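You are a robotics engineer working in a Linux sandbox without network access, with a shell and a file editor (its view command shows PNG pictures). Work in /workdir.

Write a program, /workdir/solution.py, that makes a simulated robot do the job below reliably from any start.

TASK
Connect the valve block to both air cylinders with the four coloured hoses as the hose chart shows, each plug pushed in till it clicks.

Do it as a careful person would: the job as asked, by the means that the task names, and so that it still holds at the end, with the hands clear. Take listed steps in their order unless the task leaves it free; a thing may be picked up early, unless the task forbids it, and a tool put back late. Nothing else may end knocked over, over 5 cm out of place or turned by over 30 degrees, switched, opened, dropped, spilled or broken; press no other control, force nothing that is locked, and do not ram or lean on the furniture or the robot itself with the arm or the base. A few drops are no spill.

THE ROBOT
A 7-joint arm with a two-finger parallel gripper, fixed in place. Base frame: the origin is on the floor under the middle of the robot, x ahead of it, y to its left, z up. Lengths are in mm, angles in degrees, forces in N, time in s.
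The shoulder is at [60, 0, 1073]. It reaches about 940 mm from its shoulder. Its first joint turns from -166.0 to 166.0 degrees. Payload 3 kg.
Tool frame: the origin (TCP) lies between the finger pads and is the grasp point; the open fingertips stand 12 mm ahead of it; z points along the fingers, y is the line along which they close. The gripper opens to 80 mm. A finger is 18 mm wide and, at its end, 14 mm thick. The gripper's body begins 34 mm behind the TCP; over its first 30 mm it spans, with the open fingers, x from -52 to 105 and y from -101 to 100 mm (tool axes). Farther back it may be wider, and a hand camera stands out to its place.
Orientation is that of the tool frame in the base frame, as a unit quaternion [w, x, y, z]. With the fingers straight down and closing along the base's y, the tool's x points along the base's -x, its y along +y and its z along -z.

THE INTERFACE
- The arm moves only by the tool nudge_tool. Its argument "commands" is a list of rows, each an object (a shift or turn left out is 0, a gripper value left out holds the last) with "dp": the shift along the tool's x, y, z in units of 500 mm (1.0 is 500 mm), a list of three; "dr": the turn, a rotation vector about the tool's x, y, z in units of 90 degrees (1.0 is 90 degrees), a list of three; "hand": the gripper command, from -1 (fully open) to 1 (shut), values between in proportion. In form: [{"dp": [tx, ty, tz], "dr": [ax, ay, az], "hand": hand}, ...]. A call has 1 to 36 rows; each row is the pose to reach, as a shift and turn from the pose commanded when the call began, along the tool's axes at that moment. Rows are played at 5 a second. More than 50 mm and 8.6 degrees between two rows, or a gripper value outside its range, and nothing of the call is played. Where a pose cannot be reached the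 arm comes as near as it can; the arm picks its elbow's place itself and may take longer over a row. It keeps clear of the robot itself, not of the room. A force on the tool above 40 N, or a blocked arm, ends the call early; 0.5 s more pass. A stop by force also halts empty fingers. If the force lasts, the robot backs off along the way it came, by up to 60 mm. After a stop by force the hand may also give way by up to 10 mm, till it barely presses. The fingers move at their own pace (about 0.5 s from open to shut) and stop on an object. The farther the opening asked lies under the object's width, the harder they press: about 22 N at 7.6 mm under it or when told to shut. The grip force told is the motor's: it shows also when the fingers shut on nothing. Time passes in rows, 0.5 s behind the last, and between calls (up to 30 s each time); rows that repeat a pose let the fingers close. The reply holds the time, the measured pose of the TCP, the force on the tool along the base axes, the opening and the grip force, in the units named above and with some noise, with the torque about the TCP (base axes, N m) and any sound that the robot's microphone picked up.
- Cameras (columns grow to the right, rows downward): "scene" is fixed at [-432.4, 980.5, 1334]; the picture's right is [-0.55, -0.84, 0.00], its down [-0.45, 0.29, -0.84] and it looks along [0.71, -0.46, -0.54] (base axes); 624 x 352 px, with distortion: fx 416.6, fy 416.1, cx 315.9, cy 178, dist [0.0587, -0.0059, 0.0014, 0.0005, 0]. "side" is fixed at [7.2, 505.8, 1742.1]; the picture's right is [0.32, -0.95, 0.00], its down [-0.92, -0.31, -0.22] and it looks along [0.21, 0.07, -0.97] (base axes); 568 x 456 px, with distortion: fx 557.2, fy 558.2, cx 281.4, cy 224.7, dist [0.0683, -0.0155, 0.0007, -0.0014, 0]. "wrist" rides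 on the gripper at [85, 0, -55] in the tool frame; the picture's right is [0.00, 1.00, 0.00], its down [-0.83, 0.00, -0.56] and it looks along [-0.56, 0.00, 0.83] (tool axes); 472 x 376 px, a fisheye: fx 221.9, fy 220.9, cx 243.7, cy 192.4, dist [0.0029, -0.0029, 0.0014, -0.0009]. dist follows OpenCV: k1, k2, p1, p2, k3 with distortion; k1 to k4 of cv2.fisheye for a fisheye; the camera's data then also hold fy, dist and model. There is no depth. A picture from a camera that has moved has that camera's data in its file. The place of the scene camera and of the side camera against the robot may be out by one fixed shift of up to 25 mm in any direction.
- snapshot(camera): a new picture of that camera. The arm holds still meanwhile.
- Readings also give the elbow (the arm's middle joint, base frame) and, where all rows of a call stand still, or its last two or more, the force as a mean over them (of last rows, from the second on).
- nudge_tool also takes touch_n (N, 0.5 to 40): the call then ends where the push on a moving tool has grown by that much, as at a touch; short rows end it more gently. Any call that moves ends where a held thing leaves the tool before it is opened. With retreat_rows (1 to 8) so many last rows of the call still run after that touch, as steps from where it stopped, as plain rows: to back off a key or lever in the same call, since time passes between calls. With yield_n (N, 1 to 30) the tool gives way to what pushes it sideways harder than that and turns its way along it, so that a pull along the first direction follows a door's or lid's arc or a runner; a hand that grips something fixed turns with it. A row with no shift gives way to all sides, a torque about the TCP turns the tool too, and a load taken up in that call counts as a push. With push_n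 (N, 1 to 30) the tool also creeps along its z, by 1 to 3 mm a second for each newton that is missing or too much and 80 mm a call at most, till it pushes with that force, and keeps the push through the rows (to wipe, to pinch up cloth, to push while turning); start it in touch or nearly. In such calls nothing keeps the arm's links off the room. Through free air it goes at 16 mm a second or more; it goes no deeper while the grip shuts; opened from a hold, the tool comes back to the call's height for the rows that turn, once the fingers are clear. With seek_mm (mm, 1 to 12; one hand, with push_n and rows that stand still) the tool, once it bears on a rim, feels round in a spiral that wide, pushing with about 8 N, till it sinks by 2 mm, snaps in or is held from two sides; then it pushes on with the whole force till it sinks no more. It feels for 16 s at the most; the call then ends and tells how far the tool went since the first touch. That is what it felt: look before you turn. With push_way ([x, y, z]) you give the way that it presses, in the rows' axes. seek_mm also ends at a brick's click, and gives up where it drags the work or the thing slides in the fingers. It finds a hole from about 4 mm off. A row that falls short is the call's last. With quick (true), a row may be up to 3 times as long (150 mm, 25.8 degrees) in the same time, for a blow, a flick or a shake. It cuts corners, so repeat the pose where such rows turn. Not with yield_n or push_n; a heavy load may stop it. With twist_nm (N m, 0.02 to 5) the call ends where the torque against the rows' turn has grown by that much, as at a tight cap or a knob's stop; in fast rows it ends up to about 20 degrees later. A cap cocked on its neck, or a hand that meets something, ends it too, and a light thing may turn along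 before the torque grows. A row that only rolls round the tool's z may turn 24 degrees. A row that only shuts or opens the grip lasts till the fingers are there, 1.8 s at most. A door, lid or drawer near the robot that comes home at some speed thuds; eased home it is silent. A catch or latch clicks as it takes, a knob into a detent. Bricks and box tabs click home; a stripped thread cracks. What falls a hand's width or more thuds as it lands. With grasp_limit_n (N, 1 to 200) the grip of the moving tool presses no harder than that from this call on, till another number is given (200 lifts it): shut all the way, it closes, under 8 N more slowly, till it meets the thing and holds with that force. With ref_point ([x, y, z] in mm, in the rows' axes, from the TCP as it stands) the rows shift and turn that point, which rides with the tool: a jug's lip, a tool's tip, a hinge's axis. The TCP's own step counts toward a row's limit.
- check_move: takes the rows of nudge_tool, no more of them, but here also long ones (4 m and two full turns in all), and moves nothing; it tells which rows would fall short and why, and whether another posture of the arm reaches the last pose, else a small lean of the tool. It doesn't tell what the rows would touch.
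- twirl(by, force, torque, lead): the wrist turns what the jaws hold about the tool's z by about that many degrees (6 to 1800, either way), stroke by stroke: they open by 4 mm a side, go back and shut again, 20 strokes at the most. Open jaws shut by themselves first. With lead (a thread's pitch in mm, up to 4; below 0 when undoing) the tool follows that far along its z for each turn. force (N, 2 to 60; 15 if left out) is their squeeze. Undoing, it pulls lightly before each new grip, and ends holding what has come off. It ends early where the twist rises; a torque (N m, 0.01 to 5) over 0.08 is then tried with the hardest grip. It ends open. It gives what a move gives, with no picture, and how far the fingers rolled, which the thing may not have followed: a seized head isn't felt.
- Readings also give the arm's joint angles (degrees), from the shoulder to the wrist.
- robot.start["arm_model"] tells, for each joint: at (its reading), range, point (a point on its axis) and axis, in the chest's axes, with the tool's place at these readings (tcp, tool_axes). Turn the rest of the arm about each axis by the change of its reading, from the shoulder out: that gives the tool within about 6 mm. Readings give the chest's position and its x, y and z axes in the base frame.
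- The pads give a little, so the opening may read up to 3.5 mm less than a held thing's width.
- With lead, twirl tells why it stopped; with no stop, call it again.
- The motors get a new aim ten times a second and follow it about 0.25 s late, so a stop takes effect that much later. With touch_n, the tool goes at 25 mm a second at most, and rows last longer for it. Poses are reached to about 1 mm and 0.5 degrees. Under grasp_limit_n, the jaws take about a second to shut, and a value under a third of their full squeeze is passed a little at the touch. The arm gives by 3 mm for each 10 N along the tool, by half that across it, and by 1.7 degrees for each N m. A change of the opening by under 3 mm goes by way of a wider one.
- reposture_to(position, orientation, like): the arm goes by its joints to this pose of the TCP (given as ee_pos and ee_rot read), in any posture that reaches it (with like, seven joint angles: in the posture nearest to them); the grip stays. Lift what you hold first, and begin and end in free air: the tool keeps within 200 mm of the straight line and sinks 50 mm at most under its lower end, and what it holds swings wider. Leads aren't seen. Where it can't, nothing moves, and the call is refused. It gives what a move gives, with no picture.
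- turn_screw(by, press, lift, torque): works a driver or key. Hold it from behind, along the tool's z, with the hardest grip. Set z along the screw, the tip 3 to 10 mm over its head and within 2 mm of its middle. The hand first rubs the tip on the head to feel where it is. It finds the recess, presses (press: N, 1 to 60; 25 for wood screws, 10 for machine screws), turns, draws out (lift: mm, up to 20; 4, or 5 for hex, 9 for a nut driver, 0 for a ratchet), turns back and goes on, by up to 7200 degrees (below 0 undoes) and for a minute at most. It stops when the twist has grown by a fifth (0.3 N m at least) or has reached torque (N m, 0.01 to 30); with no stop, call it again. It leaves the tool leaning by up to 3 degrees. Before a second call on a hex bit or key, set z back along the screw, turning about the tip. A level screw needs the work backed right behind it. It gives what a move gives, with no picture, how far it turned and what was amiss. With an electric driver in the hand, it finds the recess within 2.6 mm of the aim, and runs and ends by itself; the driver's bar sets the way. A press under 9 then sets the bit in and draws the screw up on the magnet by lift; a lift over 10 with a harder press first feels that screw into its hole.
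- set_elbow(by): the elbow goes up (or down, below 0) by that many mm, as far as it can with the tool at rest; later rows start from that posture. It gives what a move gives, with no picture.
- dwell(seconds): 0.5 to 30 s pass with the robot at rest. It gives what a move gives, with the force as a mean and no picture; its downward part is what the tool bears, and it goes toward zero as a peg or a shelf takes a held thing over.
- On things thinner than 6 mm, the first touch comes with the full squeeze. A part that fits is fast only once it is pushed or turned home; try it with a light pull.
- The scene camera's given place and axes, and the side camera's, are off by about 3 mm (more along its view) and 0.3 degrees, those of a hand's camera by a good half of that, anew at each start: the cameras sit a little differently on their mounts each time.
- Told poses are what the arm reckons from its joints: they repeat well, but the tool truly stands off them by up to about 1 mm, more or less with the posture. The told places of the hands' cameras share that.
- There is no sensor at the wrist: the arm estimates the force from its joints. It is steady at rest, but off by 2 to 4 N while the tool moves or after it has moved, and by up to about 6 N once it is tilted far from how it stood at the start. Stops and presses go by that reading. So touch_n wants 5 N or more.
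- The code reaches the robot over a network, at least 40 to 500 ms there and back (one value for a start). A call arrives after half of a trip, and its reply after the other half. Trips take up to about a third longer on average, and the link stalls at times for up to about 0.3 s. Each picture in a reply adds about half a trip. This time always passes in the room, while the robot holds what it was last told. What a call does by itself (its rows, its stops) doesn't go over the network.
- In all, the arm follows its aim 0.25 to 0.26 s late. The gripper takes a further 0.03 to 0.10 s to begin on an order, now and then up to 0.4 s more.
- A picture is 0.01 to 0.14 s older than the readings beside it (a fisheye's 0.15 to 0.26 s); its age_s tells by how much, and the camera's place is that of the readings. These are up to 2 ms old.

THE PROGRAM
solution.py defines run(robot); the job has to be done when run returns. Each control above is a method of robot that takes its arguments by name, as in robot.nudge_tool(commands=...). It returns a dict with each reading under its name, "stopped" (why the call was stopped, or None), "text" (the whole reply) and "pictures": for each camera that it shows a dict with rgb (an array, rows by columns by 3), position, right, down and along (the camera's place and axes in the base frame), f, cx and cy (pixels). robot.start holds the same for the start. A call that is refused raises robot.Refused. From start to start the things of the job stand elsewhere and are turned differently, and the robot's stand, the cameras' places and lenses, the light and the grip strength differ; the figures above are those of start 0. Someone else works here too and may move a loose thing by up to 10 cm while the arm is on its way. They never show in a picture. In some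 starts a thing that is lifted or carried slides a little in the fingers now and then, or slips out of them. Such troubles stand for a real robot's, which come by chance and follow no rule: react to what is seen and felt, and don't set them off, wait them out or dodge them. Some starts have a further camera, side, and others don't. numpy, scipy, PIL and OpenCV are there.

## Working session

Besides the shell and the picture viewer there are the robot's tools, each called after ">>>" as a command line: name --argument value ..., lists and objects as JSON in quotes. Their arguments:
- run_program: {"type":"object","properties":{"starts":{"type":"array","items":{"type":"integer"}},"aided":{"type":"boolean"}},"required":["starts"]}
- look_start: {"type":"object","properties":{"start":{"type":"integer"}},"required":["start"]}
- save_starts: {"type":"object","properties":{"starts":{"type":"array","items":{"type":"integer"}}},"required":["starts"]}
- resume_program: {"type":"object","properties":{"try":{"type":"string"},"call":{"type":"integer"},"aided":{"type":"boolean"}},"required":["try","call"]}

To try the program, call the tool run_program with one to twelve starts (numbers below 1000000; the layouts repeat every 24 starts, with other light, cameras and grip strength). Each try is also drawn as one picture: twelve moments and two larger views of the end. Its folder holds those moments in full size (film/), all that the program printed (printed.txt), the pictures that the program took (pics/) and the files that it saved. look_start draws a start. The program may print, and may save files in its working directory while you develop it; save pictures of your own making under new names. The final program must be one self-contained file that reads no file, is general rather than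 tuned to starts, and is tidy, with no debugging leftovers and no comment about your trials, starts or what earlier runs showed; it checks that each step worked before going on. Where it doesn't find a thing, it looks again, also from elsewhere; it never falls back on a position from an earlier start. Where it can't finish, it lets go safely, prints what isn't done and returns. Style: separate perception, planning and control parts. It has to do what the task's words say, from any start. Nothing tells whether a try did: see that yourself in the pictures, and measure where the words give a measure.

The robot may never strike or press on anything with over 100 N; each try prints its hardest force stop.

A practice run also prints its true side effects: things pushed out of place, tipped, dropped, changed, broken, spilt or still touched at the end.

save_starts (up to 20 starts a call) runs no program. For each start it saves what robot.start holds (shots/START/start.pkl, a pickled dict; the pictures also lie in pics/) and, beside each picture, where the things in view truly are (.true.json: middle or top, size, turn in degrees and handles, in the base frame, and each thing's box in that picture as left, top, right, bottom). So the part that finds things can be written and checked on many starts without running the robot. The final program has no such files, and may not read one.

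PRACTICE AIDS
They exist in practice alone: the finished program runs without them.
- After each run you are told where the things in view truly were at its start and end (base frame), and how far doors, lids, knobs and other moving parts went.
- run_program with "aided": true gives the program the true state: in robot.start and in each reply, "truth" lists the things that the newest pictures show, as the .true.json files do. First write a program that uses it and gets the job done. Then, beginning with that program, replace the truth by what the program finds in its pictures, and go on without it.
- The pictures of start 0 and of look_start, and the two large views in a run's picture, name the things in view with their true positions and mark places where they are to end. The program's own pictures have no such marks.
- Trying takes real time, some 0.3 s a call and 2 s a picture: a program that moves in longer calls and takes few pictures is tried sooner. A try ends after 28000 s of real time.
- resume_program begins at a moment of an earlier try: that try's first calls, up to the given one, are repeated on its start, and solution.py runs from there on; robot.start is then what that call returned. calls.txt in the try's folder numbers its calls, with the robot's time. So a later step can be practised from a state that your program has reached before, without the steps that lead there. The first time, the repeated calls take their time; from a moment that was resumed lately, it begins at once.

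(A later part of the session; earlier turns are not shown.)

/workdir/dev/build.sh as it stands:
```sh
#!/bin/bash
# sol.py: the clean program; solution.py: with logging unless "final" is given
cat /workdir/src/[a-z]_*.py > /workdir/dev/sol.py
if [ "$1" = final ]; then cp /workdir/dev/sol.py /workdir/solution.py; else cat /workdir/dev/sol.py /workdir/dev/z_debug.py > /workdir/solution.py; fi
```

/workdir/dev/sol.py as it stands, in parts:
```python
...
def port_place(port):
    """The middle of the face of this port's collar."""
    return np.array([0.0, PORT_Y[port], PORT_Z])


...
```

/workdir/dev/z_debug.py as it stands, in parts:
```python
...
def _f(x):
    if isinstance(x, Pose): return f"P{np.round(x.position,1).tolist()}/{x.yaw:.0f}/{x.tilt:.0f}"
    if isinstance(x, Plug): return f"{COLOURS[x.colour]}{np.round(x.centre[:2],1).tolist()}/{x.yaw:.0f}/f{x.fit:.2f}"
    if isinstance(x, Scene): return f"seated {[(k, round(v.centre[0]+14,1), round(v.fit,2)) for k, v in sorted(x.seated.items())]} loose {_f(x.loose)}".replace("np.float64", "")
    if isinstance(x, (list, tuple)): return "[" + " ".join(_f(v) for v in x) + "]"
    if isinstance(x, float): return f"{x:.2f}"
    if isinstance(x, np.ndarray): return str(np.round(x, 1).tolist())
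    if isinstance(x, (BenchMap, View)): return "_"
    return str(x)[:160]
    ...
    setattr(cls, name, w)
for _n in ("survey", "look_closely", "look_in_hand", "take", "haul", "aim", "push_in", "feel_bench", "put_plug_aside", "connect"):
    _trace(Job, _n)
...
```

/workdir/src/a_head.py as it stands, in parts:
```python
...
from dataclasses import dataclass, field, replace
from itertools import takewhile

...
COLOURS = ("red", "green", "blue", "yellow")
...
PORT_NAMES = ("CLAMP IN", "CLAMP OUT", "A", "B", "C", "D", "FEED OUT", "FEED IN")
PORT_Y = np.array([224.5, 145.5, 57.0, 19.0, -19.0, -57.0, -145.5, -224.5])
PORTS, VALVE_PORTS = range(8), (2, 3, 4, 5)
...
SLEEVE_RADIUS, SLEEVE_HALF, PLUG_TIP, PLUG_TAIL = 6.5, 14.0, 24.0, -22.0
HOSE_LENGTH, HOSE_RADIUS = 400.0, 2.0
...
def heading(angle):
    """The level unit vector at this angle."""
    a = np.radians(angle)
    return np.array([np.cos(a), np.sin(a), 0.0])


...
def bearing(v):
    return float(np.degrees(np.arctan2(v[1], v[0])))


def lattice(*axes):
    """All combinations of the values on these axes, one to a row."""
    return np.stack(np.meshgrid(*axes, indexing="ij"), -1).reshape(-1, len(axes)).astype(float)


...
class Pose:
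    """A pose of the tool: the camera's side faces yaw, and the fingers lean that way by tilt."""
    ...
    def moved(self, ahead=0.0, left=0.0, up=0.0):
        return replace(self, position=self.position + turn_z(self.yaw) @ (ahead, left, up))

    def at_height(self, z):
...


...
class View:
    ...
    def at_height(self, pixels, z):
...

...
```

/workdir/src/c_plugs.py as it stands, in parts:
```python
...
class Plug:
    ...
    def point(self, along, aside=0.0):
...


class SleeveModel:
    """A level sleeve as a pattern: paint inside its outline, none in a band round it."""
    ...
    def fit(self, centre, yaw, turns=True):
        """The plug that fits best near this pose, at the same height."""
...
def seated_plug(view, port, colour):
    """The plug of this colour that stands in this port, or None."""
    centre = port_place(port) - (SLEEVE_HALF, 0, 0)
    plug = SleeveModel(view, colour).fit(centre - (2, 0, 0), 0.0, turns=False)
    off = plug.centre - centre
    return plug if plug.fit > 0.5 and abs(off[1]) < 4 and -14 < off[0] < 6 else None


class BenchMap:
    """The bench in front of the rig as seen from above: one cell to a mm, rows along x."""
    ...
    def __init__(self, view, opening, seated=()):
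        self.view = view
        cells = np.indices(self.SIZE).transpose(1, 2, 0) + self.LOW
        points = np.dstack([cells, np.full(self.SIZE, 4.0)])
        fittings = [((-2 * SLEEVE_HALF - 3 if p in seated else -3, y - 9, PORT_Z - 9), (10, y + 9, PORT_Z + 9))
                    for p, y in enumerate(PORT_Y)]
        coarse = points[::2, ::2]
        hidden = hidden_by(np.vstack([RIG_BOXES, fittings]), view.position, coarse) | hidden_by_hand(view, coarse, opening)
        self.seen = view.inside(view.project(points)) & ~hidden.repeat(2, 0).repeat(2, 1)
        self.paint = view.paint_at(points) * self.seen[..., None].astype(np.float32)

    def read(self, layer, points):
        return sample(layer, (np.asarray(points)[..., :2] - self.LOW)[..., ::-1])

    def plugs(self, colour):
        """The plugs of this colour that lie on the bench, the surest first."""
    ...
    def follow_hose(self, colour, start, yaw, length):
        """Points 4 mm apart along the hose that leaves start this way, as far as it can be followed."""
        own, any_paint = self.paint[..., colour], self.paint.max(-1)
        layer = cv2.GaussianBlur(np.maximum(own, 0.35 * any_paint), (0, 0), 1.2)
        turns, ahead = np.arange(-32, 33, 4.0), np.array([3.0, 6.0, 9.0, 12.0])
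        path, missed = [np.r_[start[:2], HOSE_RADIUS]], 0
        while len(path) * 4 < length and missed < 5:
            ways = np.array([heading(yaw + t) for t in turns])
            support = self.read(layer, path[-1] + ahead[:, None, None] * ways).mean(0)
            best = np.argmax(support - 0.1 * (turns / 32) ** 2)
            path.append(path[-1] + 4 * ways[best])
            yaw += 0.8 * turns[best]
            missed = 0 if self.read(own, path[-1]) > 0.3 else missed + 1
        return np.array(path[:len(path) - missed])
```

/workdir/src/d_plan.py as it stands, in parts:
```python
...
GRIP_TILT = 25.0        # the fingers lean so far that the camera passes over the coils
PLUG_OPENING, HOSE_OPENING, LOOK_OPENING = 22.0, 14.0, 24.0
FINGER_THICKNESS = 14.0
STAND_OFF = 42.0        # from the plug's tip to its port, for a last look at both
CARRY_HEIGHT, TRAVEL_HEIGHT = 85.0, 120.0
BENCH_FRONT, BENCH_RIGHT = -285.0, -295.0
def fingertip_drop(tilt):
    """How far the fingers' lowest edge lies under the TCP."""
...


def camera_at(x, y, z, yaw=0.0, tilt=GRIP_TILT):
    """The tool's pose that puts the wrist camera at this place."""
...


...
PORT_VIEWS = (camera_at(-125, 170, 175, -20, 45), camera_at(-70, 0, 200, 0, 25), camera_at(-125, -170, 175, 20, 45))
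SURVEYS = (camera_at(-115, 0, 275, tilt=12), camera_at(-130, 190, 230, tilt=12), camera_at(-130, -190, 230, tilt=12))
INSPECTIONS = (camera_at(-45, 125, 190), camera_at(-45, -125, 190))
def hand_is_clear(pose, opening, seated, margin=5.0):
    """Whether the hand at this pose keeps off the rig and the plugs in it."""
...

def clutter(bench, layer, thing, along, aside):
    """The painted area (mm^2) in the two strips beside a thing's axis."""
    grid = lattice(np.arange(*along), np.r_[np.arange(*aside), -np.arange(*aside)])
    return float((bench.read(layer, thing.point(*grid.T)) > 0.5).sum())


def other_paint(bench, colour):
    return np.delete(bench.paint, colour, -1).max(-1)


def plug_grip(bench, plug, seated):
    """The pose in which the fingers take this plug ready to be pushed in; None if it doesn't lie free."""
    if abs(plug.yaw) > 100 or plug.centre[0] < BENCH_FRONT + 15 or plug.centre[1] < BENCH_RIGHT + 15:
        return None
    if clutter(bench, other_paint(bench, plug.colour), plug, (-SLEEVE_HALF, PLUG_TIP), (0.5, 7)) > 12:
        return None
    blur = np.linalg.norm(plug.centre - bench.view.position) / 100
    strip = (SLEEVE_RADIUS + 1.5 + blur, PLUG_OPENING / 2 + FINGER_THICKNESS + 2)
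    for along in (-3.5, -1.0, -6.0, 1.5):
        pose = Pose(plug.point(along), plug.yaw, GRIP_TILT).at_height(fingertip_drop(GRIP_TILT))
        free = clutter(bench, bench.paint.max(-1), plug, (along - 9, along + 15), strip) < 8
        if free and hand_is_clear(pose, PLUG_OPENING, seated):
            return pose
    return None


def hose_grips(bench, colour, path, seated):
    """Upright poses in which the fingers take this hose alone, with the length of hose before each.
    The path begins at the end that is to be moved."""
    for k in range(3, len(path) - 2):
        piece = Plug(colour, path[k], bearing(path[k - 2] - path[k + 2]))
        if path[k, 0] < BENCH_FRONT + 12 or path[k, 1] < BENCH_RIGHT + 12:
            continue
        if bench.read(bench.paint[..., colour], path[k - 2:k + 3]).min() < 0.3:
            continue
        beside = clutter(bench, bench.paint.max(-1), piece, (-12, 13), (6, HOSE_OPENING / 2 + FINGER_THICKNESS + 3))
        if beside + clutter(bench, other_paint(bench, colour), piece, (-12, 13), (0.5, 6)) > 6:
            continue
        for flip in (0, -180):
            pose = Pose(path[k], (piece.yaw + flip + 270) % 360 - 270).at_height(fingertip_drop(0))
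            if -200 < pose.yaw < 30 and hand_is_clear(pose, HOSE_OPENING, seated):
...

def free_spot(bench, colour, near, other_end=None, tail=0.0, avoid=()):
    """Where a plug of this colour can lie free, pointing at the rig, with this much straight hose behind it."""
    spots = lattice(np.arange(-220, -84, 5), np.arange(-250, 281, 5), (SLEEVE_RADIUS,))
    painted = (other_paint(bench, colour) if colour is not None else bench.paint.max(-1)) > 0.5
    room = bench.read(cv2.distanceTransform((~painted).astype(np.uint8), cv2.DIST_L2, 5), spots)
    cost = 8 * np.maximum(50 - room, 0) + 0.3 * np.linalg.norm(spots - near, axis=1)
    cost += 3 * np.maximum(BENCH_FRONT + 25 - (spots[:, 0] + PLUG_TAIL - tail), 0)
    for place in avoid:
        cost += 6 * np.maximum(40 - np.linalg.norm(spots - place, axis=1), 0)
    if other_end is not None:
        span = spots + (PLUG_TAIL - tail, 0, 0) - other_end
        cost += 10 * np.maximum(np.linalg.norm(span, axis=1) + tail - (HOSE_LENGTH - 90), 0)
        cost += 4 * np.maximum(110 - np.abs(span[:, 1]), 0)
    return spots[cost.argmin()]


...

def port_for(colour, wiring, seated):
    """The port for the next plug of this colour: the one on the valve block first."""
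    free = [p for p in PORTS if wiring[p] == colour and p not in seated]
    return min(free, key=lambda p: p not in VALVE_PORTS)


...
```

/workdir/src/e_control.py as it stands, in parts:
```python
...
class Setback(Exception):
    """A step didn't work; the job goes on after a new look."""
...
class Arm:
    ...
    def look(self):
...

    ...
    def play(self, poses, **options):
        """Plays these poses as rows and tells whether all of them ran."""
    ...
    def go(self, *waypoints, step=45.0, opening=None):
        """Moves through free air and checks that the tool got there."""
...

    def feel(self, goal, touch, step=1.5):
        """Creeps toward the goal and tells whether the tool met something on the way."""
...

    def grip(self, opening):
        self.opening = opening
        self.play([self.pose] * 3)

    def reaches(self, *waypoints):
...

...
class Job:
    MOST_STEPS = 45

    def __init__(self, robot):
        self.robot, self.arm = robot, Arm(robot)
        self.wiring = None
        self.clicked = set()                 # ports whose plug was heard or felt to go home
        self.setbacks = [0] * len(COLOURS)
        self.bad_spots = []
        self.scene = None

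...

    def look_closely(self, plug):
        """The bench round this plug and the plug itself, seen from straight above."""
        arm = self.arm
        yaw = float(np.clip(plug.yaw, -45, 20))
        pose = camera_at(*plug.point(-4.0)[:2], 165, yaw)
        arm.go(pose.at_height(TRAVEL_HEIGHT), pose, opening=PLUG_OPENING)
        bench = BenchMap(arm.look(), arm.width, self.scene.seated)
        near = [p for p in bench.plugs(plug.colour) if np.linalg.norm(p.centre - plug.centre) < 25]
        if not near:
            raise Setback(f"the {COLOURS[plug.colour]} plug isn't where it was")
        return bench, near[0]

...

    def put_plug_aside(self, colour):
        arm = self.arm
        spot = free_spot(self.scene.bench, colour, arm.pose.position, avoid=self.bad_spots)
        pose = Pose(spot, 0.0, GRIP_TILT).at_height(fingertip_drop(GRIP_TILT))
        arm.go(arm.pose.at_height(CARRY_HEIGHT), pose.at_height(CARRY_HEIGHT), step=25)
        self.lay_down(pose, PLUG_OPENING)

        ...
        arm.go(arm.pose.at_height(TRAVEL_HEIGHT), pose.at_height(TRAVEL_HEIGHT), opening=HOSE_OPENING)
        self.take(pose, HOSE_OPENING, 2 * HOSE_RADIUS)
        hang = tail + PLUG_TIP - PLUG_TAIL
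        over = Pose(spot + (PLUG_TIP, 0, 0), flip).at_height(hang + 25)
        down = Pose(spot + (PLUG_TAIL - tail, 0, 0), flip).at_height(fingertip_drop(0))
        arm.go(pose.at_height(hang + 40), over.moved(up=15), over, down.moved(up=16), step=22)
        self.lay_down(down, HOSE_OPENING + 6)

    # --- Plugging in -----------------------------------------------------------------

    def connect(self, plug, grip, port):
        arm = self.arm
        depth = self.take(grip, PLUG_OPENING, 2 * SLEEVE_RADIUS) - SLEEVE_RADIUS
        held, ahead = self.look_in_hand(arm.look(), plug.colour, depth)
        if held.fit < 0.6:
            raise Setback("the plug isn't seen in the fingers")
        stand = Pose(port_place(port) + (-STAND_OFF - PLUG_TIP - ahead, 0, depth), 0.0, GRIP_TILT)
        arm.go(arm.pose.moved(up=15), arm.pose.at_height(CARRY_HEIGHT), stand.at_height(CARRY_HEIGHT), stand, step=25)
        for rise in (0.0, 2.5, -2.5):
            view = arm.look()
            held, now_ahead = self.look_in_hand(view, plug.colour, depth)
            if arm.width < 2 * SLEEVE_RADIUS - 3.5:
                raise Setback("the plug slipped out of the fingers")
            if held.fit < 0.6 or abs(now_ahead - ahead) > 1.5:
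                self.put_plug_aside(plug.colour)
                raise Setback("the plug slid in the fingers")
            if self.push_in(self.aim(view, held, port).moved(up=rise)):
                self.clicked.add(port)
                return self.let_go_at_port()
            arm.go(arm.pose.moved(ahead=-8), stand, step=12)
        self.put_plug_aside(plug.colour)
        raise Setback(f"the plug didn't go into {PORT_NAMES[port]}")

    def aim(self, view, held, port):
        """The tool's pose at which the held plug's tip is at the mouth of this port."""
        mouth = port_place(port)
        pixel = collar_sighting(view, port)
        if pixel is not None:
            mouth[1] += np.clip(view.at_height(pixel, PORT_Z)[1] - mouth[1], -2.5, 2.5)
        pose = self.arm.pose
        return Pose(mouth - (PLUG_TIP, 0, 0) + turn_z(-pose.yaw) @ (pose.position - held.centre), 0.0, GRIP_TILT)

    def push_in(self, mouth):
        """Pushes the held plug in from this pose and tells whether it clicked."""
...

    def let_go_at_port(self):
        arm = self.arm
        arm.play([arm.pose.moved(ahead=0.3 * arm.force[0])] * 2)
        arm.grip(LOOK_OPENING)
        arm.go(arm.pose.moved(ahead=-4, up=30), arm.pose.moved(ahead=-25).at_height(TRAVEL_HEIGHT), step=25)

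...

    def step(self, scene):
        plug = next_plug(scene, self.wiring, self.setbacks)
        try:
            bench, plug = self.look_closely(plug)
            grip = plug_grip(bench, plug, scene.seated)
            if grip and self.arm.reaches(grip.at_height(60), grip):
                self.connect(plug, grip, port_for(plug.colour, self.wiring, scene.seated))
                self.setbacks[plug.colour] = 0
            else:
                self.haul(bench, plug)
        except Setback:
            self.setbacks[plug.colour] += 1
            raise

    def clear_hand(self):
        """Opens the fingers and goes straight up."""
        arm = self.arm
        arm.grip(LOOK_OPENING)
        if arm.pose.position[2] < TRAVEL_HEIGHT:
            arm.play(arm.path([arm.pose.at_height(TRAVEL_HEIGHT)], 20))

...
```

View /workdir/v/a.png

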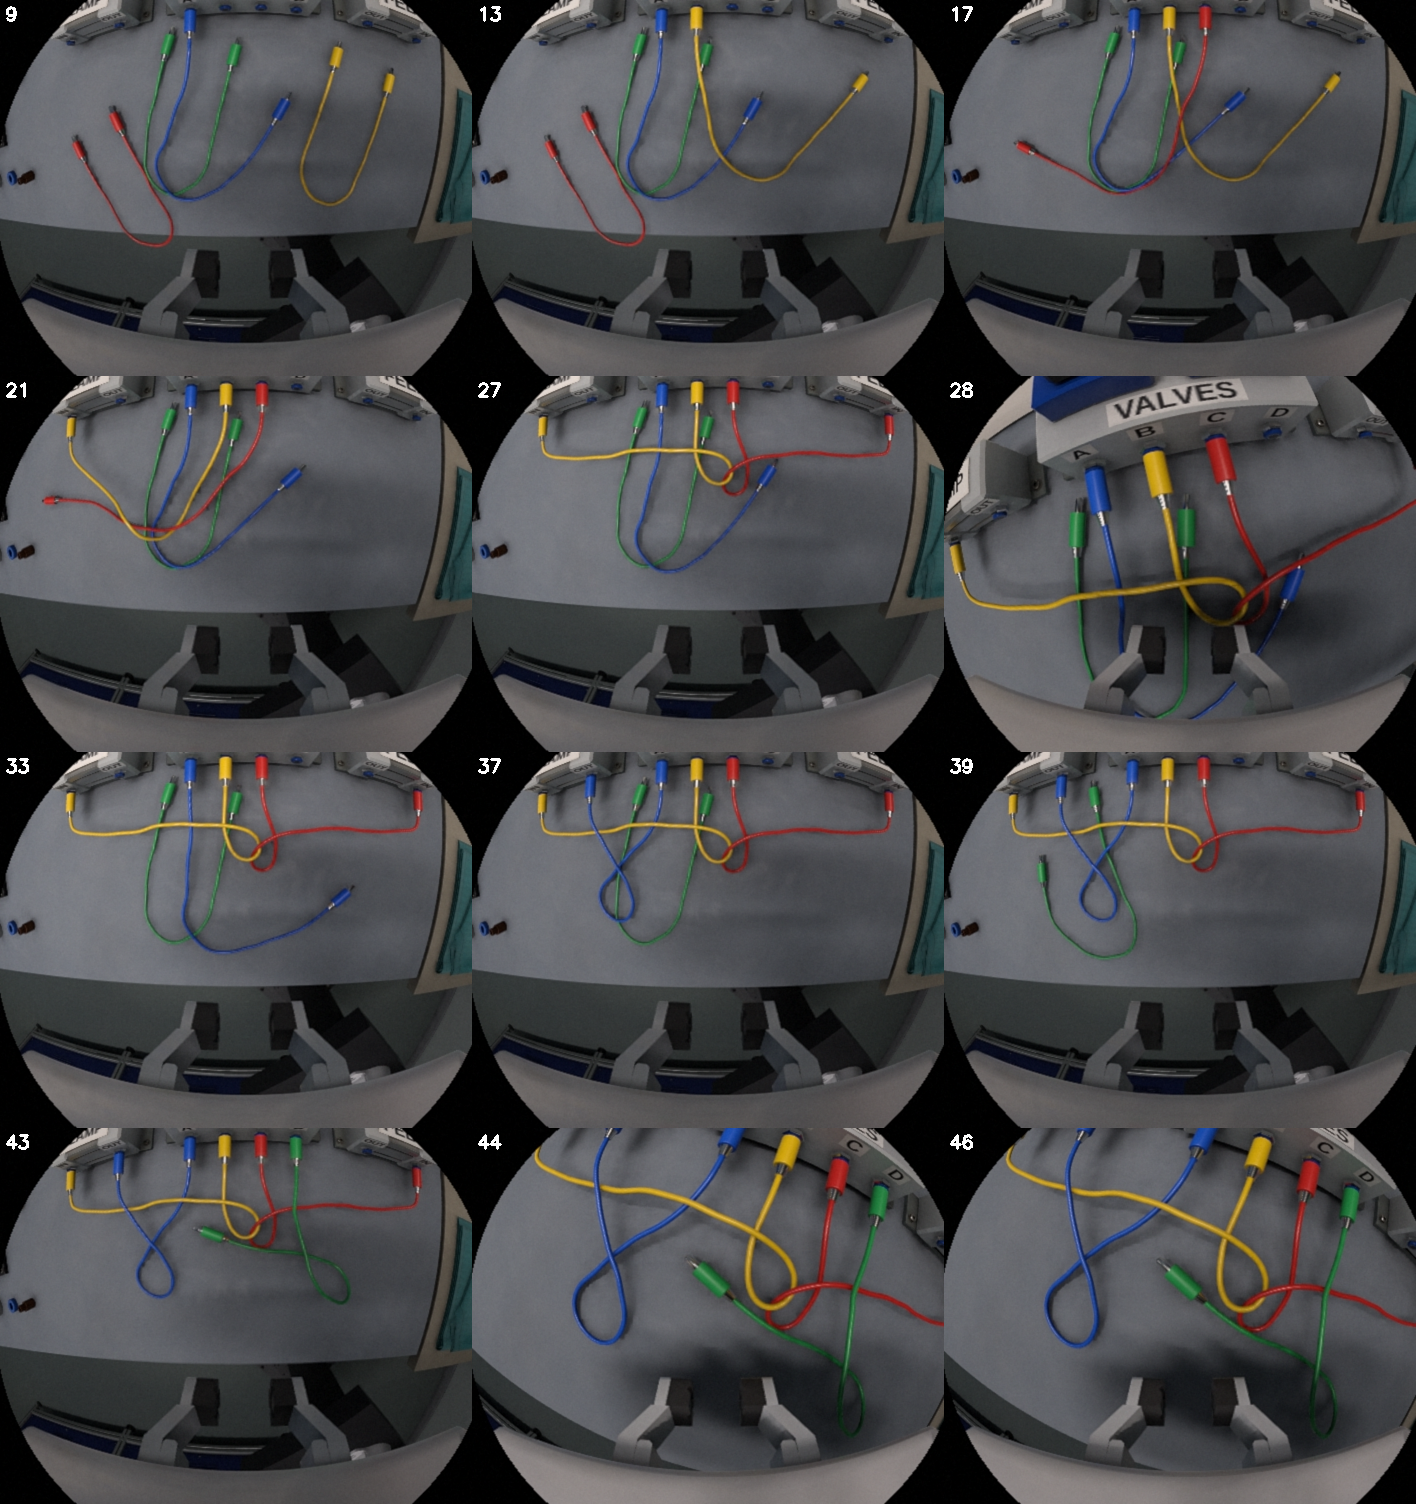

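```bash
cd /workdir/src; python3 - <<'E'
s=open('d_plan.py').read()
s=s.replace("SURVEYS = (camera_at(-115, 0, 275, tilt=12), camera_at(-130, 190, 230, tilt=12), camera_at(-130, -190, 230, tilt=12))",
"SURVEYS = (camera_at(-115, 0, 290, tilt=17), camera_at(-130, 190, 240, tilt=17), camera_at(-130, -190, 240, tilt=17))")
s=s.replace("PLUG_OPENING, HOSE_OPENING, LOOK_OPENING = 22.0, 14.0, 24.0","PLUG_OPENING, HOSE_OPENING, LOOK_OPENING = 22.0, 13.0, 24.0")
a=s.index("def clutter("); b=s.index("def free_spot(")
s=s[:a]+'''def clutter(bench, layer, thing, along, aside):
    """The painted area (mm^2) in the two strips beside a thing's axis."""
    grid = lattice(np.arange(*along), np.r_[np.arange(*aside), -np.arange(*aside)])
    return float((bench.read(layer, thing.point(*grid.T)) > 0.5).sum())


def under_fingers(bench, thing, radius, opening, along):
    """The area of hoses and plugs that the fingers would meet beside this thing."""
    blur = np.linalg.norm(thing.centre - bench.view.position) / 100
    return clutter(bench, bench.any_paint, thing, along, (radius + 1.5 + blur, opening / 2 + FINGER_THICKNESS + 2))


def on_bench(point):
    return point[0] > BENCH_FRONT + 12 and point[1] > BENCH_RIGHT + 12


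def plug_grip(bench, plug, seated):
    """The pose in which the fingers take this plug ready to be pushed in; None if it doesn't lie free."""
    covered = clutter(bench, bench.other_paint[plug.colour], plug, (-SLEEVE_HALF, PLUG_TIP), (0.5, 7)) > 12
    if covered or abs(plug.yaw) > 100 or not on_bench(plug.centre):
        return None
    for along in (-3.5, -1.0, -6.0, 1.5):
        pose = Pose(plug.point(along), plug.yaw, GRIP_TILT).at_height(fingertip_drop(GRIP_TILT))
        free = under_fingers(bench, plug, SLEEVE_RADIUS, PLUG_OPENING, (along - 9, along + 15)) < 8
        if free and hand_is_clear(pose, PLUG_OPENING, seated):
            return pose
    return None


@dataclass
class Hold:
    """An upright grip on a sleeve or on the hose behind it, to lay the plug elsewhere."""
    pose: Pose
    flip: float       # the tool's yaw when what it holds points at the rig
    behind: float     # how far along the hose it lies from the middle of the sleeve
    cost: float
    raised: bool = False  # the fingertips stay above the hoses beside the sleeve

    @property
    def on_sleeve(self):
        return self.behind < SLEEVE_HALF

    @property
    def opening(self):
        return PLUG_OPENING if self.on_sleeve else HOSE_OPENING


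def upright_holds(piece, behind, cost, raised=False):
    """The two ways to hold a piece of hose or sleeve with the wrist inside its range."""
    for flip in (0, -180):
        yaw = (piece.yaw + flip + 270) % 360 - 270
        pose = Pose(piece.centre, yaw).at_height(fingertip_drop(0) + (2 * HOSE_RADIUS + 0.5 if raised else 0))
        if -215 < yaw < 60 and on_bench(piece.centre):
            yield Hold(pose, flip, behind, cost + 0.05 * abs(yaw), raised)


def sleeve_holds(bench, plug):
    for along in (0.0, -4.0, 4.0):
        piece, span = replace(plug, centre=plug.point(along)), (-11, 12)
        beside = under_fingers(bench, piece, SLEEVE_RADIUS, PLUG_OPENING, span)
        over = clutter(bench, bench.other_paint[plug.colour], piece, span, (0.5, 6))
        raised = beside > 6
        yield from upright_holds(piece, -along, abs(along) + 4 * over + raised * (35 + beside / 10), raised)


def hose_holds(bench, colour, path, behind):
    """Holds along a path of hose that begins this far behind the sleeve that is to be moved."""
    for k in range(3, len(path) - 2):
        if bench.read(bench.paint[..., colour], path[k - 2:k + 3]).min() > 0.3:
            piece, span = Plug(colour, path[k], bearing(path[k - 2] - path[k + 2])), (-12, 13)
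            near = (under_fingers(bench, piece, HOSE_RADIUS + 1, HOSE_OPENING, span)
                    + clutter(bench, bench.other_paint[colour], piece, span, (0.5, 5)))
            yield from upright_holds(piece, behind + 4 * k, 15 + (behind + 4 * k) / 4 + 3 * max(near - 4, 0))


def best_holds(holds, seated, tried):
    """The holds that keep the hand off the rig, the most promising first."""
    def cost(hold):
        return hold.cost + 60 * sum(np.linalg.norm(hold.pose.position - place) < 14 for place in tried)

    return (h for h in sorted(holds, key=cost) if hand_is_clear(h.pose, h.opening, seated, margin=3.0))


def within_leash(pose, anchor, length):
    """The pose, drawn toward the anchor till a hose of this length spans the distance."""
    span = pose.position - anchor
    return replace(pose, position=anchor + span * min(1.0, length / np.linalg.norm(span)))


'''+s[b:]
s=s.replace('''    painted = (other_paint(bench, colour) if colour is not None else bench.paint.max(-1)) > 0.5
''','''    painted = (bench.any_paint if colour is None else bench.other_paint[colour]) > 0.5
''')
s=s.replace("other_end=None, tail=0.0, avoid=()","other_end=None, behind=0.0, avoid=()")
s=s.replace("with this much straight hose behind it","when held this far behind its sleeve")
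s=s.replace("spots[:, 0] + PLUG_TAIL - tail","spots[:, 0] - behind").replace("spots + (PLUG_TAIL - tail, 0, 0) - other_end","spots - (behind, 0, 0) - other_end").replace("axis=1) + tail - (HOSE_LENGTH - 90)","axis=1) + behind - (HOSE_LENGTH - 110)")
s=s.replace("np.arange(-220, -84, 5)","np.arange(-220, -99, 5)")
a=s.index("def port_for(")
s=s[:a]+'''def port_for(plug, scene, wiring):
    """The port for this plug. A first end goes to the cylinder only if that leaves its other end lying."""
    free = sorted((p for p in PORTS if wiring[p] == plug.colour and p not in scene.seated),
                  key=lambda p: p in VALVE_PORTS)
    other_end = scene.other_end(plug, wiring)
    if len(free) == 2 and other_end is not None:
        leads = (plug.centre[1] - other_end[1]) * PORT_Y[free[0]] > 0
        if leads and np.linalg.norm(port_place(free[0]) - other_end) < HOSE_LENGTH - 120:
            return free[0]
    return free[-1]


def next_plug(scene, wiring, setbacks):
    """The plug to take next. One hose is finished before the next is begun, so that they don't get
    plaited; hoses with a short span go first, since their slack lets the others pass."""
    def cost(plug):
        ports = [p for p in PORTS if wiring[p] == plug.colour]
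        begun = any(p in scene.seated for p in ports)
        blocked = plug_grip(scene.bench, plug, scene.seated) is None
        return (-1500 * begun + 3 * np.ptp(PORT_Y[ports]) + 250 * blocked + 500 * max(setbacks[plug.colour] - 2, 0)
                + 0.5 * abs(plug.centre[1] - PORT_Y[ports].mean()))

    return min(scene.loose, key=cost)

'''
open('d_plan.py','w').write(s)

s=open('c_plugs.py').read()
s=s.replace('''self.seen[..., None].astype(np.float32)
''','''self.seen[..., None].astype(np.float32)
        self.any_paint = self.paint.max(-1)
        self.other_paint = [np.delete(self.paint, colour, -1).max(-1) for colour in range(len(COLOURS))]
''')
s=s.replace('''        own, any_paint = self.paint[..., colour], self.paint.max(-1)
        layer = cv2.GaussianBlur(np.maximum(own, 0.35 * any_paint), (0, 0), 1.2)''','''        own = self.paint[..., colour]
        layer = cv2.GaussianBlur(np.maximum(own, 0.35 * self.any_paint), (0, 0), 1.2)''')
s=s.replace("return plug if plug.fit > 0.5 and abs(off[1]) < 4 and -14 < off[0] < 6 else None","return plug if plug.fit > 0.45 and abs(off[1]) < 5 and -14 < off[0] < 6 else None")
open('c_plugs.py','w').write(s)

s=open('e_control.py').read()
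a=s.index("    def look_closely"); b=s.index("    # --- Plugging in")
s=s[:a]+'''    def look_at(self, plug, pose):
        """The bench and this plug on it, seen anew from this pose."""
        arm = self.arm
        arm.go(pose.at_height(max(pose.position[2], TRAVEL_HEIGHT)), pose, opening=PLUG_OPENING)
        bench = BenchMap(arm.look(), arm.width, self.scene.seated)
        near = [p for p in bench.plugs(plug.colour) if np.linalg.norm(p.centre - plug.centre) < 25]
        if not near:
            raise Setback(f"the {COLOURS[plug.colour]} plug isn't where it was")
        return bench, near[0]

    def look_in_hand(self, colour, depth):
        """A view, the held plug in it, and how far its middle stands ahead of the camera."""
        view, pose = self.arm.look(), self.arm.pose
        plug = SleeveModel(view, colour).fit(pose.moved(ahead=3, up=-depth).position, pose.yaw, turns=False)
        return view, plug, float((plug.centre - view.position) @ heading(pose.yaw))

    # --- Taking and laying down ------------------------------------------------------

    def take(self, pose, opening, size, to_bench=True):
        """Comes down to this pose and shuts the fingers on a thing of this size.
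        Returns how high the TCP then stands over the bench."""
        arm = self.arm
        arm.go(pose.at_height(max(arm.pose.position[2] - 20, 60)), pose.moved(up=25), step=30, opening=opening)
        arm.go(pose.moved(up=7), step=8)
        met = arm.feel(pose.moved(up=-5 if to_bench else 0), touch=6)
        error = arm.pose.position[2] - pose.position[2] if met else 0.0
        if error > 2.2:
            raise Setback("a finger came down on something")
        if met:
            arm.play([arm.pose.moved(up=1.0)])
        arm.grip(0.0)
        if not max(size - 3.5, 1.0) < arm.width < size + 0.8:
            raise Setback(f"the fingers shut to {arm.width:.1f} mm instead of {size:.0f}")
        return arm.pose.position[2] - error

    def lay_down(self, pose, opening):
        """Lowers what the fingers hold to this pose, or until it bears on something, and lets go."""
        arm = self.arm
        arm.go(pose.moved(up=14), step=20)
        arm.feel(pose.moved(up=1), touch=6, step=3)
        arm.grip(opening)
        arm.go(arm.pose.at_height(TRAVEL_HEIGHT))

    def lay_plug(self, pose):
        """Carries the held plug to this pose and lays it there tip first, so that its hose trails behind."""
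        arm = self.arm
        run_up = replace(pose, position=pose.position - (50, 0, 0))
        arm.go(arm.pose.moved(up=15), arm.pose.at_height(CARRY_HEIGHT), run_up.at_height(CARRY_HEIGHT),
               run_up.moved(up=30), pose.moved(up=22), step=25)
        self.lay_down(pose, PLUG_OPENING)

    def spot_for(self, plug, behind=0.0):
        self.bad_spots.append(plug.centre)
        return free_spot(self.scene.bench, plug.colour, plug.centre, self.scene.other_end(plug, self.wiring),
                         behind, self.bad_spots[-3:])

    def put_aside(self, plug):
        self.lay_plug(Pose(self.spot_for(plug), 0.0, GRIP_TILT).at_height(fingertip_drop(GRIP_TILT)))

    def shift(self, plug):
        """Takes a plug that doesn't lie free by its sleeve or its hose and lays it at a free spot."""
        middle = np.minimum(plug.point(-50.0), (-70, np.inf, np.inf))
        bench, plug = self.look_at(plug, camera_at(*middle[:2], 205, tilt=10))
        path = bench.follow_hose(plug.colour, plug.point(PLUG_TAIL), plug.yaw + 180, 260)
        self.move_by(plug, [*sleeve_holds(bench, plug), *hose_holds(bench, plug.colour, path, -PLUG_TAIL)])

    def move_by(self, plug, holds):
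        arm, seated = self.arm, self.scene.seated
        hold = next((h for h in islice(best_holds(holds, seated, self.tried_holds), 12)
                     if arm.reaches(h.pose.at_height(TRAVEL_HEIGHT), h.pose)), None)
        if not hold:
            raise Setback(f"the fingers can't get at the {COLOURS[plug.colour]} hose")
        self.tried_holds.append(hold.pose.position)
        spot = self.spot_for(plug, hold.behind)
        down = Pose(spot - (hold.behind, 0, 0), hold.flip).at_height(hold.pose.position[2])
        arm.go(arm.pose.at_height(TRAVEL_HEIGHT), hold.pose.at_height(TRAVEL_HEIGHT), opening=hold.opening)
        self.take(hold.pose, hold.opening, 2 * (SLEEVE_RADIUS if hold.on_sleeve else HOSE_RADIUS), not hold.raised)
        if hold.on_sleeve:
            return self.lay_plug(down)
        hang = hold.behind + PLUG_TIP
        over = Pose(spot + (PLUG_TIP, 0, 0), hold.flip).at_height(hang + 25)
        way = [hold.pose.at_height(hang + 40), over.moved(up=15), over, down.moved(up=14)]
        for port in seated:
            if self.wiring[port] == plug.colour:
                way = [within_leash(p, seated[port].point(PLUG_TAIL), HOSE_LENGTH - 30 - hold.behind) for p in way]
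                down = way[-1].at_height(down.position[2])
        arm.go(*way, step=22)
        self.lay_down(down, HOSE_OPENING + 6)

'''+s[b:]
a=s.index("    def connect("); b=s.index("    def aim(")
s=s[:a]+'''    def connect(self, plug, grip, port):
        arm = self.arm
        depth = self.take(grip, PLUG_OPENING, 2 * SLEEVE_RADIUS) - SLEEVE_RADIUS
        _, held, ahead = self.look_in_hand(plug.colour, depth)
        if held.fit < 0.6:
            raise Setback("the plug isn't seen in the fingers")
        stand = Pose(port_place(port) + (-STAND_OFF - PLUG_TIP - 3, 0, depth), 0.0, GRIP_TILT)
        arm.go(arm.pose.moved(up=15), arm.pose.at_height(CARRY_HEIGHT), stand.at_height(CARRY_HEIGHT), stand, step=25)
        for rise in (0.0, 2.5, -2.5):
            view, held, now_ahead = self.look_in_hand(plug.colour, depth)
            if arm.width < 2 * SLEEVE_RADIUS - 3.5:
                raise Setback("the plug slipped out of the fingers")
            if held.fit < 0.6 or abs(now_ahead - ahead) > 1.8:
                self.put_aside(plug)
                raise Setback("the plug slid in the fingers")
            if self.push_in(self.aim(view, held, port).moved(up=rise)):
                return self.let_go_at_port(port)
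            arm.go(arm.pose.moved(ahead=-8), stand, step=12)
        self.put_aside(plug)
        raise Setback(f"the plug didn't go into {PORT_NAMES[port]}")

'''+s[b:]
s=s.replace('''    def let_go_at_port(self):
        arm = self.arm
''','''    def let_go_at_port(self, port):
        arm = self.arm
        self.clicked.add(port)
''')
a=s.index("    def step("); b=s.index("    def clear_hand(")
s=s[:a]+'''    def step(self, scene):
        plug = next_plug(scene, self.wiring, self.setbacks)
        colour = plug.colour
        self.setbacks[colour] += 1
        bench, plug = self.look_at(plug, camera_at(*plug.point(-4.0)[:2], 165, float(np.clip(plug.yaw, -45, 20))))
        grip = plug_grip(bench, plug, scene.seated)
        retry = grip and any(np.linalg.norm(grip.position - place) < 5 for place in self.tried_holds)
        if grip and not retry and self.arm.reaches(grip.at_height(60), grip):
            self.tried_holds.append(grip.position)
            self.connect(plug, grip, port_for(plug, scene, self.wiring))
            self.setbacks[colour], self.tried_holds = 0, []
        else:
            self.shift(plug)

'''+s[b:]
s=s.replace("        self.bad_spots = []\n","        self.bad_spots, self.tried_holds = [], []\n")
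s=s.replace("MOST_STEPS = 45","MOST_STEPS = 22")
s=s.replace('''        self.play([self.pose] * 3)''','''        self.play([self.pose] * 3)''')
open('e_control.py','w').write(s)
s=open('a_head.py').read()
s=s.replace("import takewhile","import islice, takewhile")
open('a_head.py','w').write(s)
s=open('../dev/z_debug.py').read()
s=s.replace('"look_closely", "look_in_hand", "take", "haul"','"look_at", "look_in_hand", "take", "shift", "spot_for"').replace("put_plug_aside","put_aside")
s=s.replace('''f"seated {[(k, round(v.centre[0]+14,1), round(v.fit,2)) for k, v in sorted(x.seated.items())]} loose {_f(x.loose)}".replace("np.float64", "")''','''"seated " + " ".join(f"{k}:{v.centre[0]+14:.0f}/{v.fit:.2f}" for k, v in sorted(x.seated.items())) + " loose " + " ".join(f"{COLOURS[p.colour][0]}{p.centre[0]:.0f},{p.centre[1]:.0f}/{p.yaw:.0f}/{p.fit:.2f}" for p in x.loose)''')
open('../dev/z_debug.py','w').write(s)
E
cat > ../dev/brief.sh <<'E'
#!/bin/bash
# brief log of a try
python3 - "$@" <<'P'
import sys,re,glob
for run in sorted(glob.glob('/workdir/runs/'+sys.argv[1]+'*')):
    print('==',run.split('/')[-1]); line=''; full=len(sys.argv)>2
    for l in open(run+'/log.txt'):
        l=l.rstrip()
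        if m:=re.match(r'\s+#\d+ pic (\d+)',l): pic=m[1]
        elif l.startswith('survey'):
            if line: print(line)
            line=f'p{pic} '+(l.split('-> ')[-1] if full else f"{l.count(':')}in")
        elif l.startswith('rig'): print(l[:75])
        elif '!!' in l and not l.startswith(('take','step')): line+=' !! '+l.split('!! ')[1][:60]
        elif l.startswith('look_at'): line+=' '+l.split('[_ ')[-1][:-1]
        elif l.startswith('look_in_hand'): line+=' h'+'/'.join(re.findall(r'f(\d\.\d+) (\S+)\]',l)[0])
        elif l.startswith('push_in'): line+=' IN' if 'True' in l else ' MISS'
        elif l.startswith('take'): line+=' take'+('' if '22.00 13.00])' in l else '('+' '.join(l.split(')')[0].split()[-4:])[:-1]+')')
        elif l.startswith('spot_for'): line+=' to'+l.split('-> ')[1]
        elif 'check_move' in l: line+=' [unreach]'
        elif 'refused' in l: line+=' [refused]'
        elif ' pop' in l: line+=' POP'
        elif 'stopped' in l and 'changed by as' not in l: line+=' STOP:'+l[-60:]
    print(line)
P
E
../dev/build.sh; cd ../dev; python3 -c "import sol"
```

```text
(no output)
```

>>> run_program --starts '[41,35,27,31]'

```text
start 41: the program ran to its end; ended at 769 s after 430 calls; force stops 2, the hardest at 40 N; side effects: none; picture: runs/021_start41/film.png
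truly, at the start (base frame, mm): red air hose middle [12.0, 661.0, 743.0]; red plug middle [5.0, 785.0, 746.0], turned -17.0 degrees; red plug middle [86.0, 760.0, 746.0], turned -17.0 degrees; green air hose middle [129.0, 526.0, 743.0]; green plug middle [126.0, 650.0, 746.0], turned -19.0 degrees; green plug middle [206.0, 623.0, 746.0], turned -19.0 degrees; blue air hose middle [230.0, 485.0, 743.0]; blue plug middle [256.0, 606.0, 746.0], turned -31.0 degrees; blue plug middle [327.0, 562.0, 746.0], turned -31.0 degrees; yellow air hose middle [243.0, 413.0, 745.0]; yellow plug middle [348.0, 474.0, 746.0], turned -81.0 degrees; yellow plug middle [367.0, 391.0, 746.0], turned -79.0 degrees
truly, at the end (base frame, mm): red air hose middle [281.0, 513.0, 771.0]; red plug middle [425.0, 503.0, 776.0], turned -46.0 degrees; red plug middle [279.0, 648.0, 776.0], turned -45.0 degrees; green air hose middle [279.0, 493.0, 758.0]; green plug middle [305.0, 620.0, 776.0], turned -44.0 degrees; green plug middle [368.0, 559.0, 776.0], turned -44.0 degrees; blue air hose middle [197.0, 588.0, 758.0]; blue plug middle [321.0, 534.0, 750.0], turned -97.0 degrees; blue plug middle [226.0, 702.0, 776.0], turned -45.0 degrees; yellow air hose middle [124.0, 749.0, 762.0]; yellow plug middle [252.0, 675.0, 776.0], turned -45.0 degrees; yellow plug middle [107.0, 821.0, 776.0], turned -45.0 degrees; new collet middle [-7.0, 955.0, 759.0], turned -45.0 degrees; worn collet middle [-141.0, 820.0, 759.0], turned -45.0 degrees; thrust ring middle [-198.0, 877.0, 746.0], turned -45.0 degrees; hose chart middle [461.0, 865.0, 873.0], turned -40.0 degrees
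Trying again: the fingers shut to 0.0 mm instead of 4.
Trying again: a finger came down on something.
Trying again: a finger came down on something.
Trying again: a finger came down on something.
Trying again: the yellow plug isn't where it was.
Trying again: the yellow plug isn't where it was.
Trying again: the yellow plug isn't where it was.
Trying again: the fingers shut to 0.0 mm instead of 4.
Trying again: a finger came down on something.
Trying again: the plug slid in the fingers.
Not done: too many steps went wrong.

start 35: the program ran to its end; ended at 738 s after 402 calls; force stops 1, the hardest at 40 N; side effects: none; picture: runs/021_start35/film.png
truly, at the start (base frame, mm): red air hose middle [430.0, 560.0, 743.0]; red plug middle [553.0, 550.0, 746.0], turned -115.0 degrees; red plug middle [518.0, 473.0, 746.0], turned -115.0 degrees; green air hose middle [409.0, 299.0, 743.0]; green plug middle [503.0, 382.0, 746.0], turned -66.0 degrees; green plug middle [530.0, 305.0, 747.0], turned -68.0 degrees; blue air hose middle [475.0, 297.0, 747.0]; blue plug middle [560.0, 259.0, 748.0], turned 78.0 degrees; blue plug middle [515.0, 178.0, 747.0], turned 8.0 degrees; yellow air hose middle [463.0, 162.0, 743.0]; yellow plug middle [582.0, 166.0, 746.0], turned -115.0 degrees; yellow plug middle [562.0, 82.0, 746.0], turned -110.0 degrees
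truly, at the end (base frame, mm): red air hose middle [406.0, 258.0, 740.0]; red plug middle [294.0, 274.0, 615.0], turned 28.0 degrees; red plug middle [606.0, 261.0, 776.0], turned -90.0 degrees; green air hose middle [451.0, 283.0, 757.0]; green plug middle [606.0, 223.0, 776.0], turned 90.0 degrees; green plug middle [494.0, 411.0, 747.0], turned 131.0 degrees; blue air hose middle [538.0, 325.0, 760.0]; blue plug middle [606.0, 424.0, 776.0], turned 92.0 degrees; blue plug middle [606.0, 337.0, 776.0], turned 89.0 degrees; yellow air hose middle [510.0, 402.0, 761.0]; yellow plug middle [606.0, 299.0, 776.0], turned -90.0 degrees; yellow plug middle [606.0, 504.0, 776.0], turned -89.0 degrees; worn collet middle [430.0, 680.0, 759.0], turned -90.0 degrees; new collet middle [620.0, 680.0, 759.0], turned -90.0 degrees; thrust ring middle [430.0, 760.0, 746.0], turned -90.0 degrees; hose chart middle [859.0, 252.0, 873.0], turned -86.0 degrees
Trying again: the blue plug isn't where it was.
Trying again: a finger came down on something.
Trying again: a finger came down on something.
Trying again: a finger came down on something.
Trying again: the plug slid in the fingers.
Trying again: a finger came down on something.
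Trying again: a move ended early (stopped in row 7: the held thing left the tool; the commanded pose is now the measured one).
Trying again: the red plug isn't where it was.
Trying again: a move ended early (stopped in row 4: the force on the tool passed its limit at 40 N (the readings are from after the stop); the commanded pose is now the measured one).
Trying again: a finger came down on something.
Not done: too many steps went wrong.

start 27: the program ran to its end; ended at 625 s after 363 calls; force stops 0; side effects: none; picture: runs/021_start27/film.png
truly, at the start (base frame, mm): red air hose middle [386.0, 426.0, 743.0]; red plug middle [464.0, 522.0, 746.0], turned -59.0 degrees; red plug middle [508.0, 449.0, 746.0], turned -59.0 degrees; green air hose middle [470.0, 461.0, 744.0]; green plug middle [584.0, 453.0, 746.0], turned -118.0 degrees; green plug middle [545.0, 379.0, 746.0], turned -118.0 degrees; blue air hose middle [393.0, 245.0, 743.0]; blue plug middle [476.0, 336.0, 746.0], turned -62.0 degrees; blue plug middle [515.0, 262.0, 746.0], turned -62.0 degrees; yellow air hose middle [401.0, 22.0, 743.0]; yellow plug middle [484.0, 113.0, 746.0], turned -62.0 degrees; yellow plug middle [523.0, 39.0, 746.0], turned -62.0 degrees
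truly, at the end (base frame, mm): red air hose middle [472.0, 301.0, 767.0]; red plug middle [606.0, 261.0, 776.0], turned -90.0 degrees; red plug middle [515.0, 419.0, 747.0], turned 148.0 degrees; green air hose middle [524.0, 223.0, 770.0]; green plug middle [606.0, 135.0, 776.0], turned 90.0 degrees; green plug middle [605.0, 223.0, 776.0], turned -91.0 degrees; blue air hose middle [493.0, 378.0, 756.0]; blue plug middle [605.0, 425.0, 775.0], turned -90.0 degrees; blue plug middle [606.0, 337.0, 776.0], turned -90.0 degrees; yellow air hose middle [519.0, 370.0, 777.0]; yellow plug middle [606.0, 299.0, 776.0], turned -90.0 degrees; yellow plug middle [606.0, 505.0, 776.0], turned -89.0 degrees; hose chart middle [843.0, 329.0, 873.0], turned -98.0 degrees; teal work shirt middle [483.0, -276.0, 749.0], its own corners (two of the hem, then the upper outer ends) [[583.0, -84.0, 742.0], [568.0, -86.0, 752.0], [677.0, -239.0, 745.0], [693.0, -251.0, 749.0]], the middle of its top edge [337.0, -124.0, 761.0], 31% lying open
Trying again: a finger came down on something.
Trying again: the red plug isn't where it was.
Trying again: a finger came down on something.
Trying again: a finger came down on something.
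Trying again: the red plug isn't where it was.
Trying again: the red plug isn't where it was.
Trying again: the red plug isn't where it was.
Trying again: a finger came down on something.
Trying again: a finger came down on something.
Not done: too many steps went wrong.

start 31: the program ran to its end; ended at 477 s after 316 calls; force stops 1, the hardest at 40 N; side effects: none; picture: runs/021_start31/film.png
truly, at the start (base frame, mm): red air hose middle [200.0, 549.0, 744.0]; red plug middle [257.0, 642.0, 746.0], turned -56.0 degrees; red plug middle [313.0, 613.0, 746.0], turned -47.0 degrees; green air hose middle [264.0, 573.0, 744.0]; green plug middle [333.0, 679.0, 746.0], turned -50.0 degrees; green plug middle [380.0, 609.0, 746.0], turned -54.0 degrees; blue air hose middle [318.0, 487.0, 743.0]; blue plug middle [422.0, 550.0, 746.0], turned -76.0 degrees; blue plug middle [443.0, 469.0, 746.0], turned -79.0 degrees; yellow air hose middle [465.0, 391.0, 743.0]; yellow plug middle [520.0, 502.0, 746.0], turned -46.0 degrees; yellow plug middle [578.0, 441.0, 746.0], turned -46.0 degrees
truly, at the end (base frame, mm): red air hose middle [475.0, 517.0, 780.0]; red plug middle [456.0, 613.0, 776.0], turned -45.0 degrees; red plug middle [601.0, 468.0, 776.0], turned -47.0 degrees; green air hose middle [447.0, 513.0, 770.0]; green plug middle [482.0, 586.0, 776.0], turned -46.0 degrees; green plug middle [545.0, 524.0, 776.0], turned -46.0 degrees; blue air hose middle [384.0, 607.0, 777.0]; blue plug middle [403.0, 666.0, 776.0], turned -44.0 degrees; blue plug middle [340.0, 728.0, 776.0], turned -43.0 degrees; yellow air hose middle [465.0, 391.0, 743.0]; yellow plug middle [520.0, 502.0, 746.0], turned -46.0 degrees; yellow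 plug middle [578.0, 441.0, 746.0], turned -46.0 degrees; hose chart middle [656.0, 788.0, 873.0], turned -39.0 degrees; teal work shirt middle [749.0, 146.0, 749.0], its own corners (two of the hem, then the upper outer ends) [[684.0, 353.0, 742.0], [675.0, 341.0, 752.0], [859.0, 310.0, 745.0], [880.0, 313.0, 749.0]], the middle of its top edge [538.0, 151.0, 761.0], 31% lying open
Trying again: the plug didn't go into A.
Trying again: the yellow plug isn't where it was.
Trying again: the yellow plug isn't where it was.
Trying again: the yellow plug isn't where it was.
Trying again: the yellow plug isn't where it was.
Trying again: the yellow plug isn't where it was.
Trying again: the yellow plug isn't where it was.
Trying again: the yellow plug isn't where it was.
Trying again: the yellow plug isn't where it was.
Trying again: the yellow plug isn't where it was.
Trying again: the yellow plug isn't where it was.
Not done: too many steps went wrong.
```

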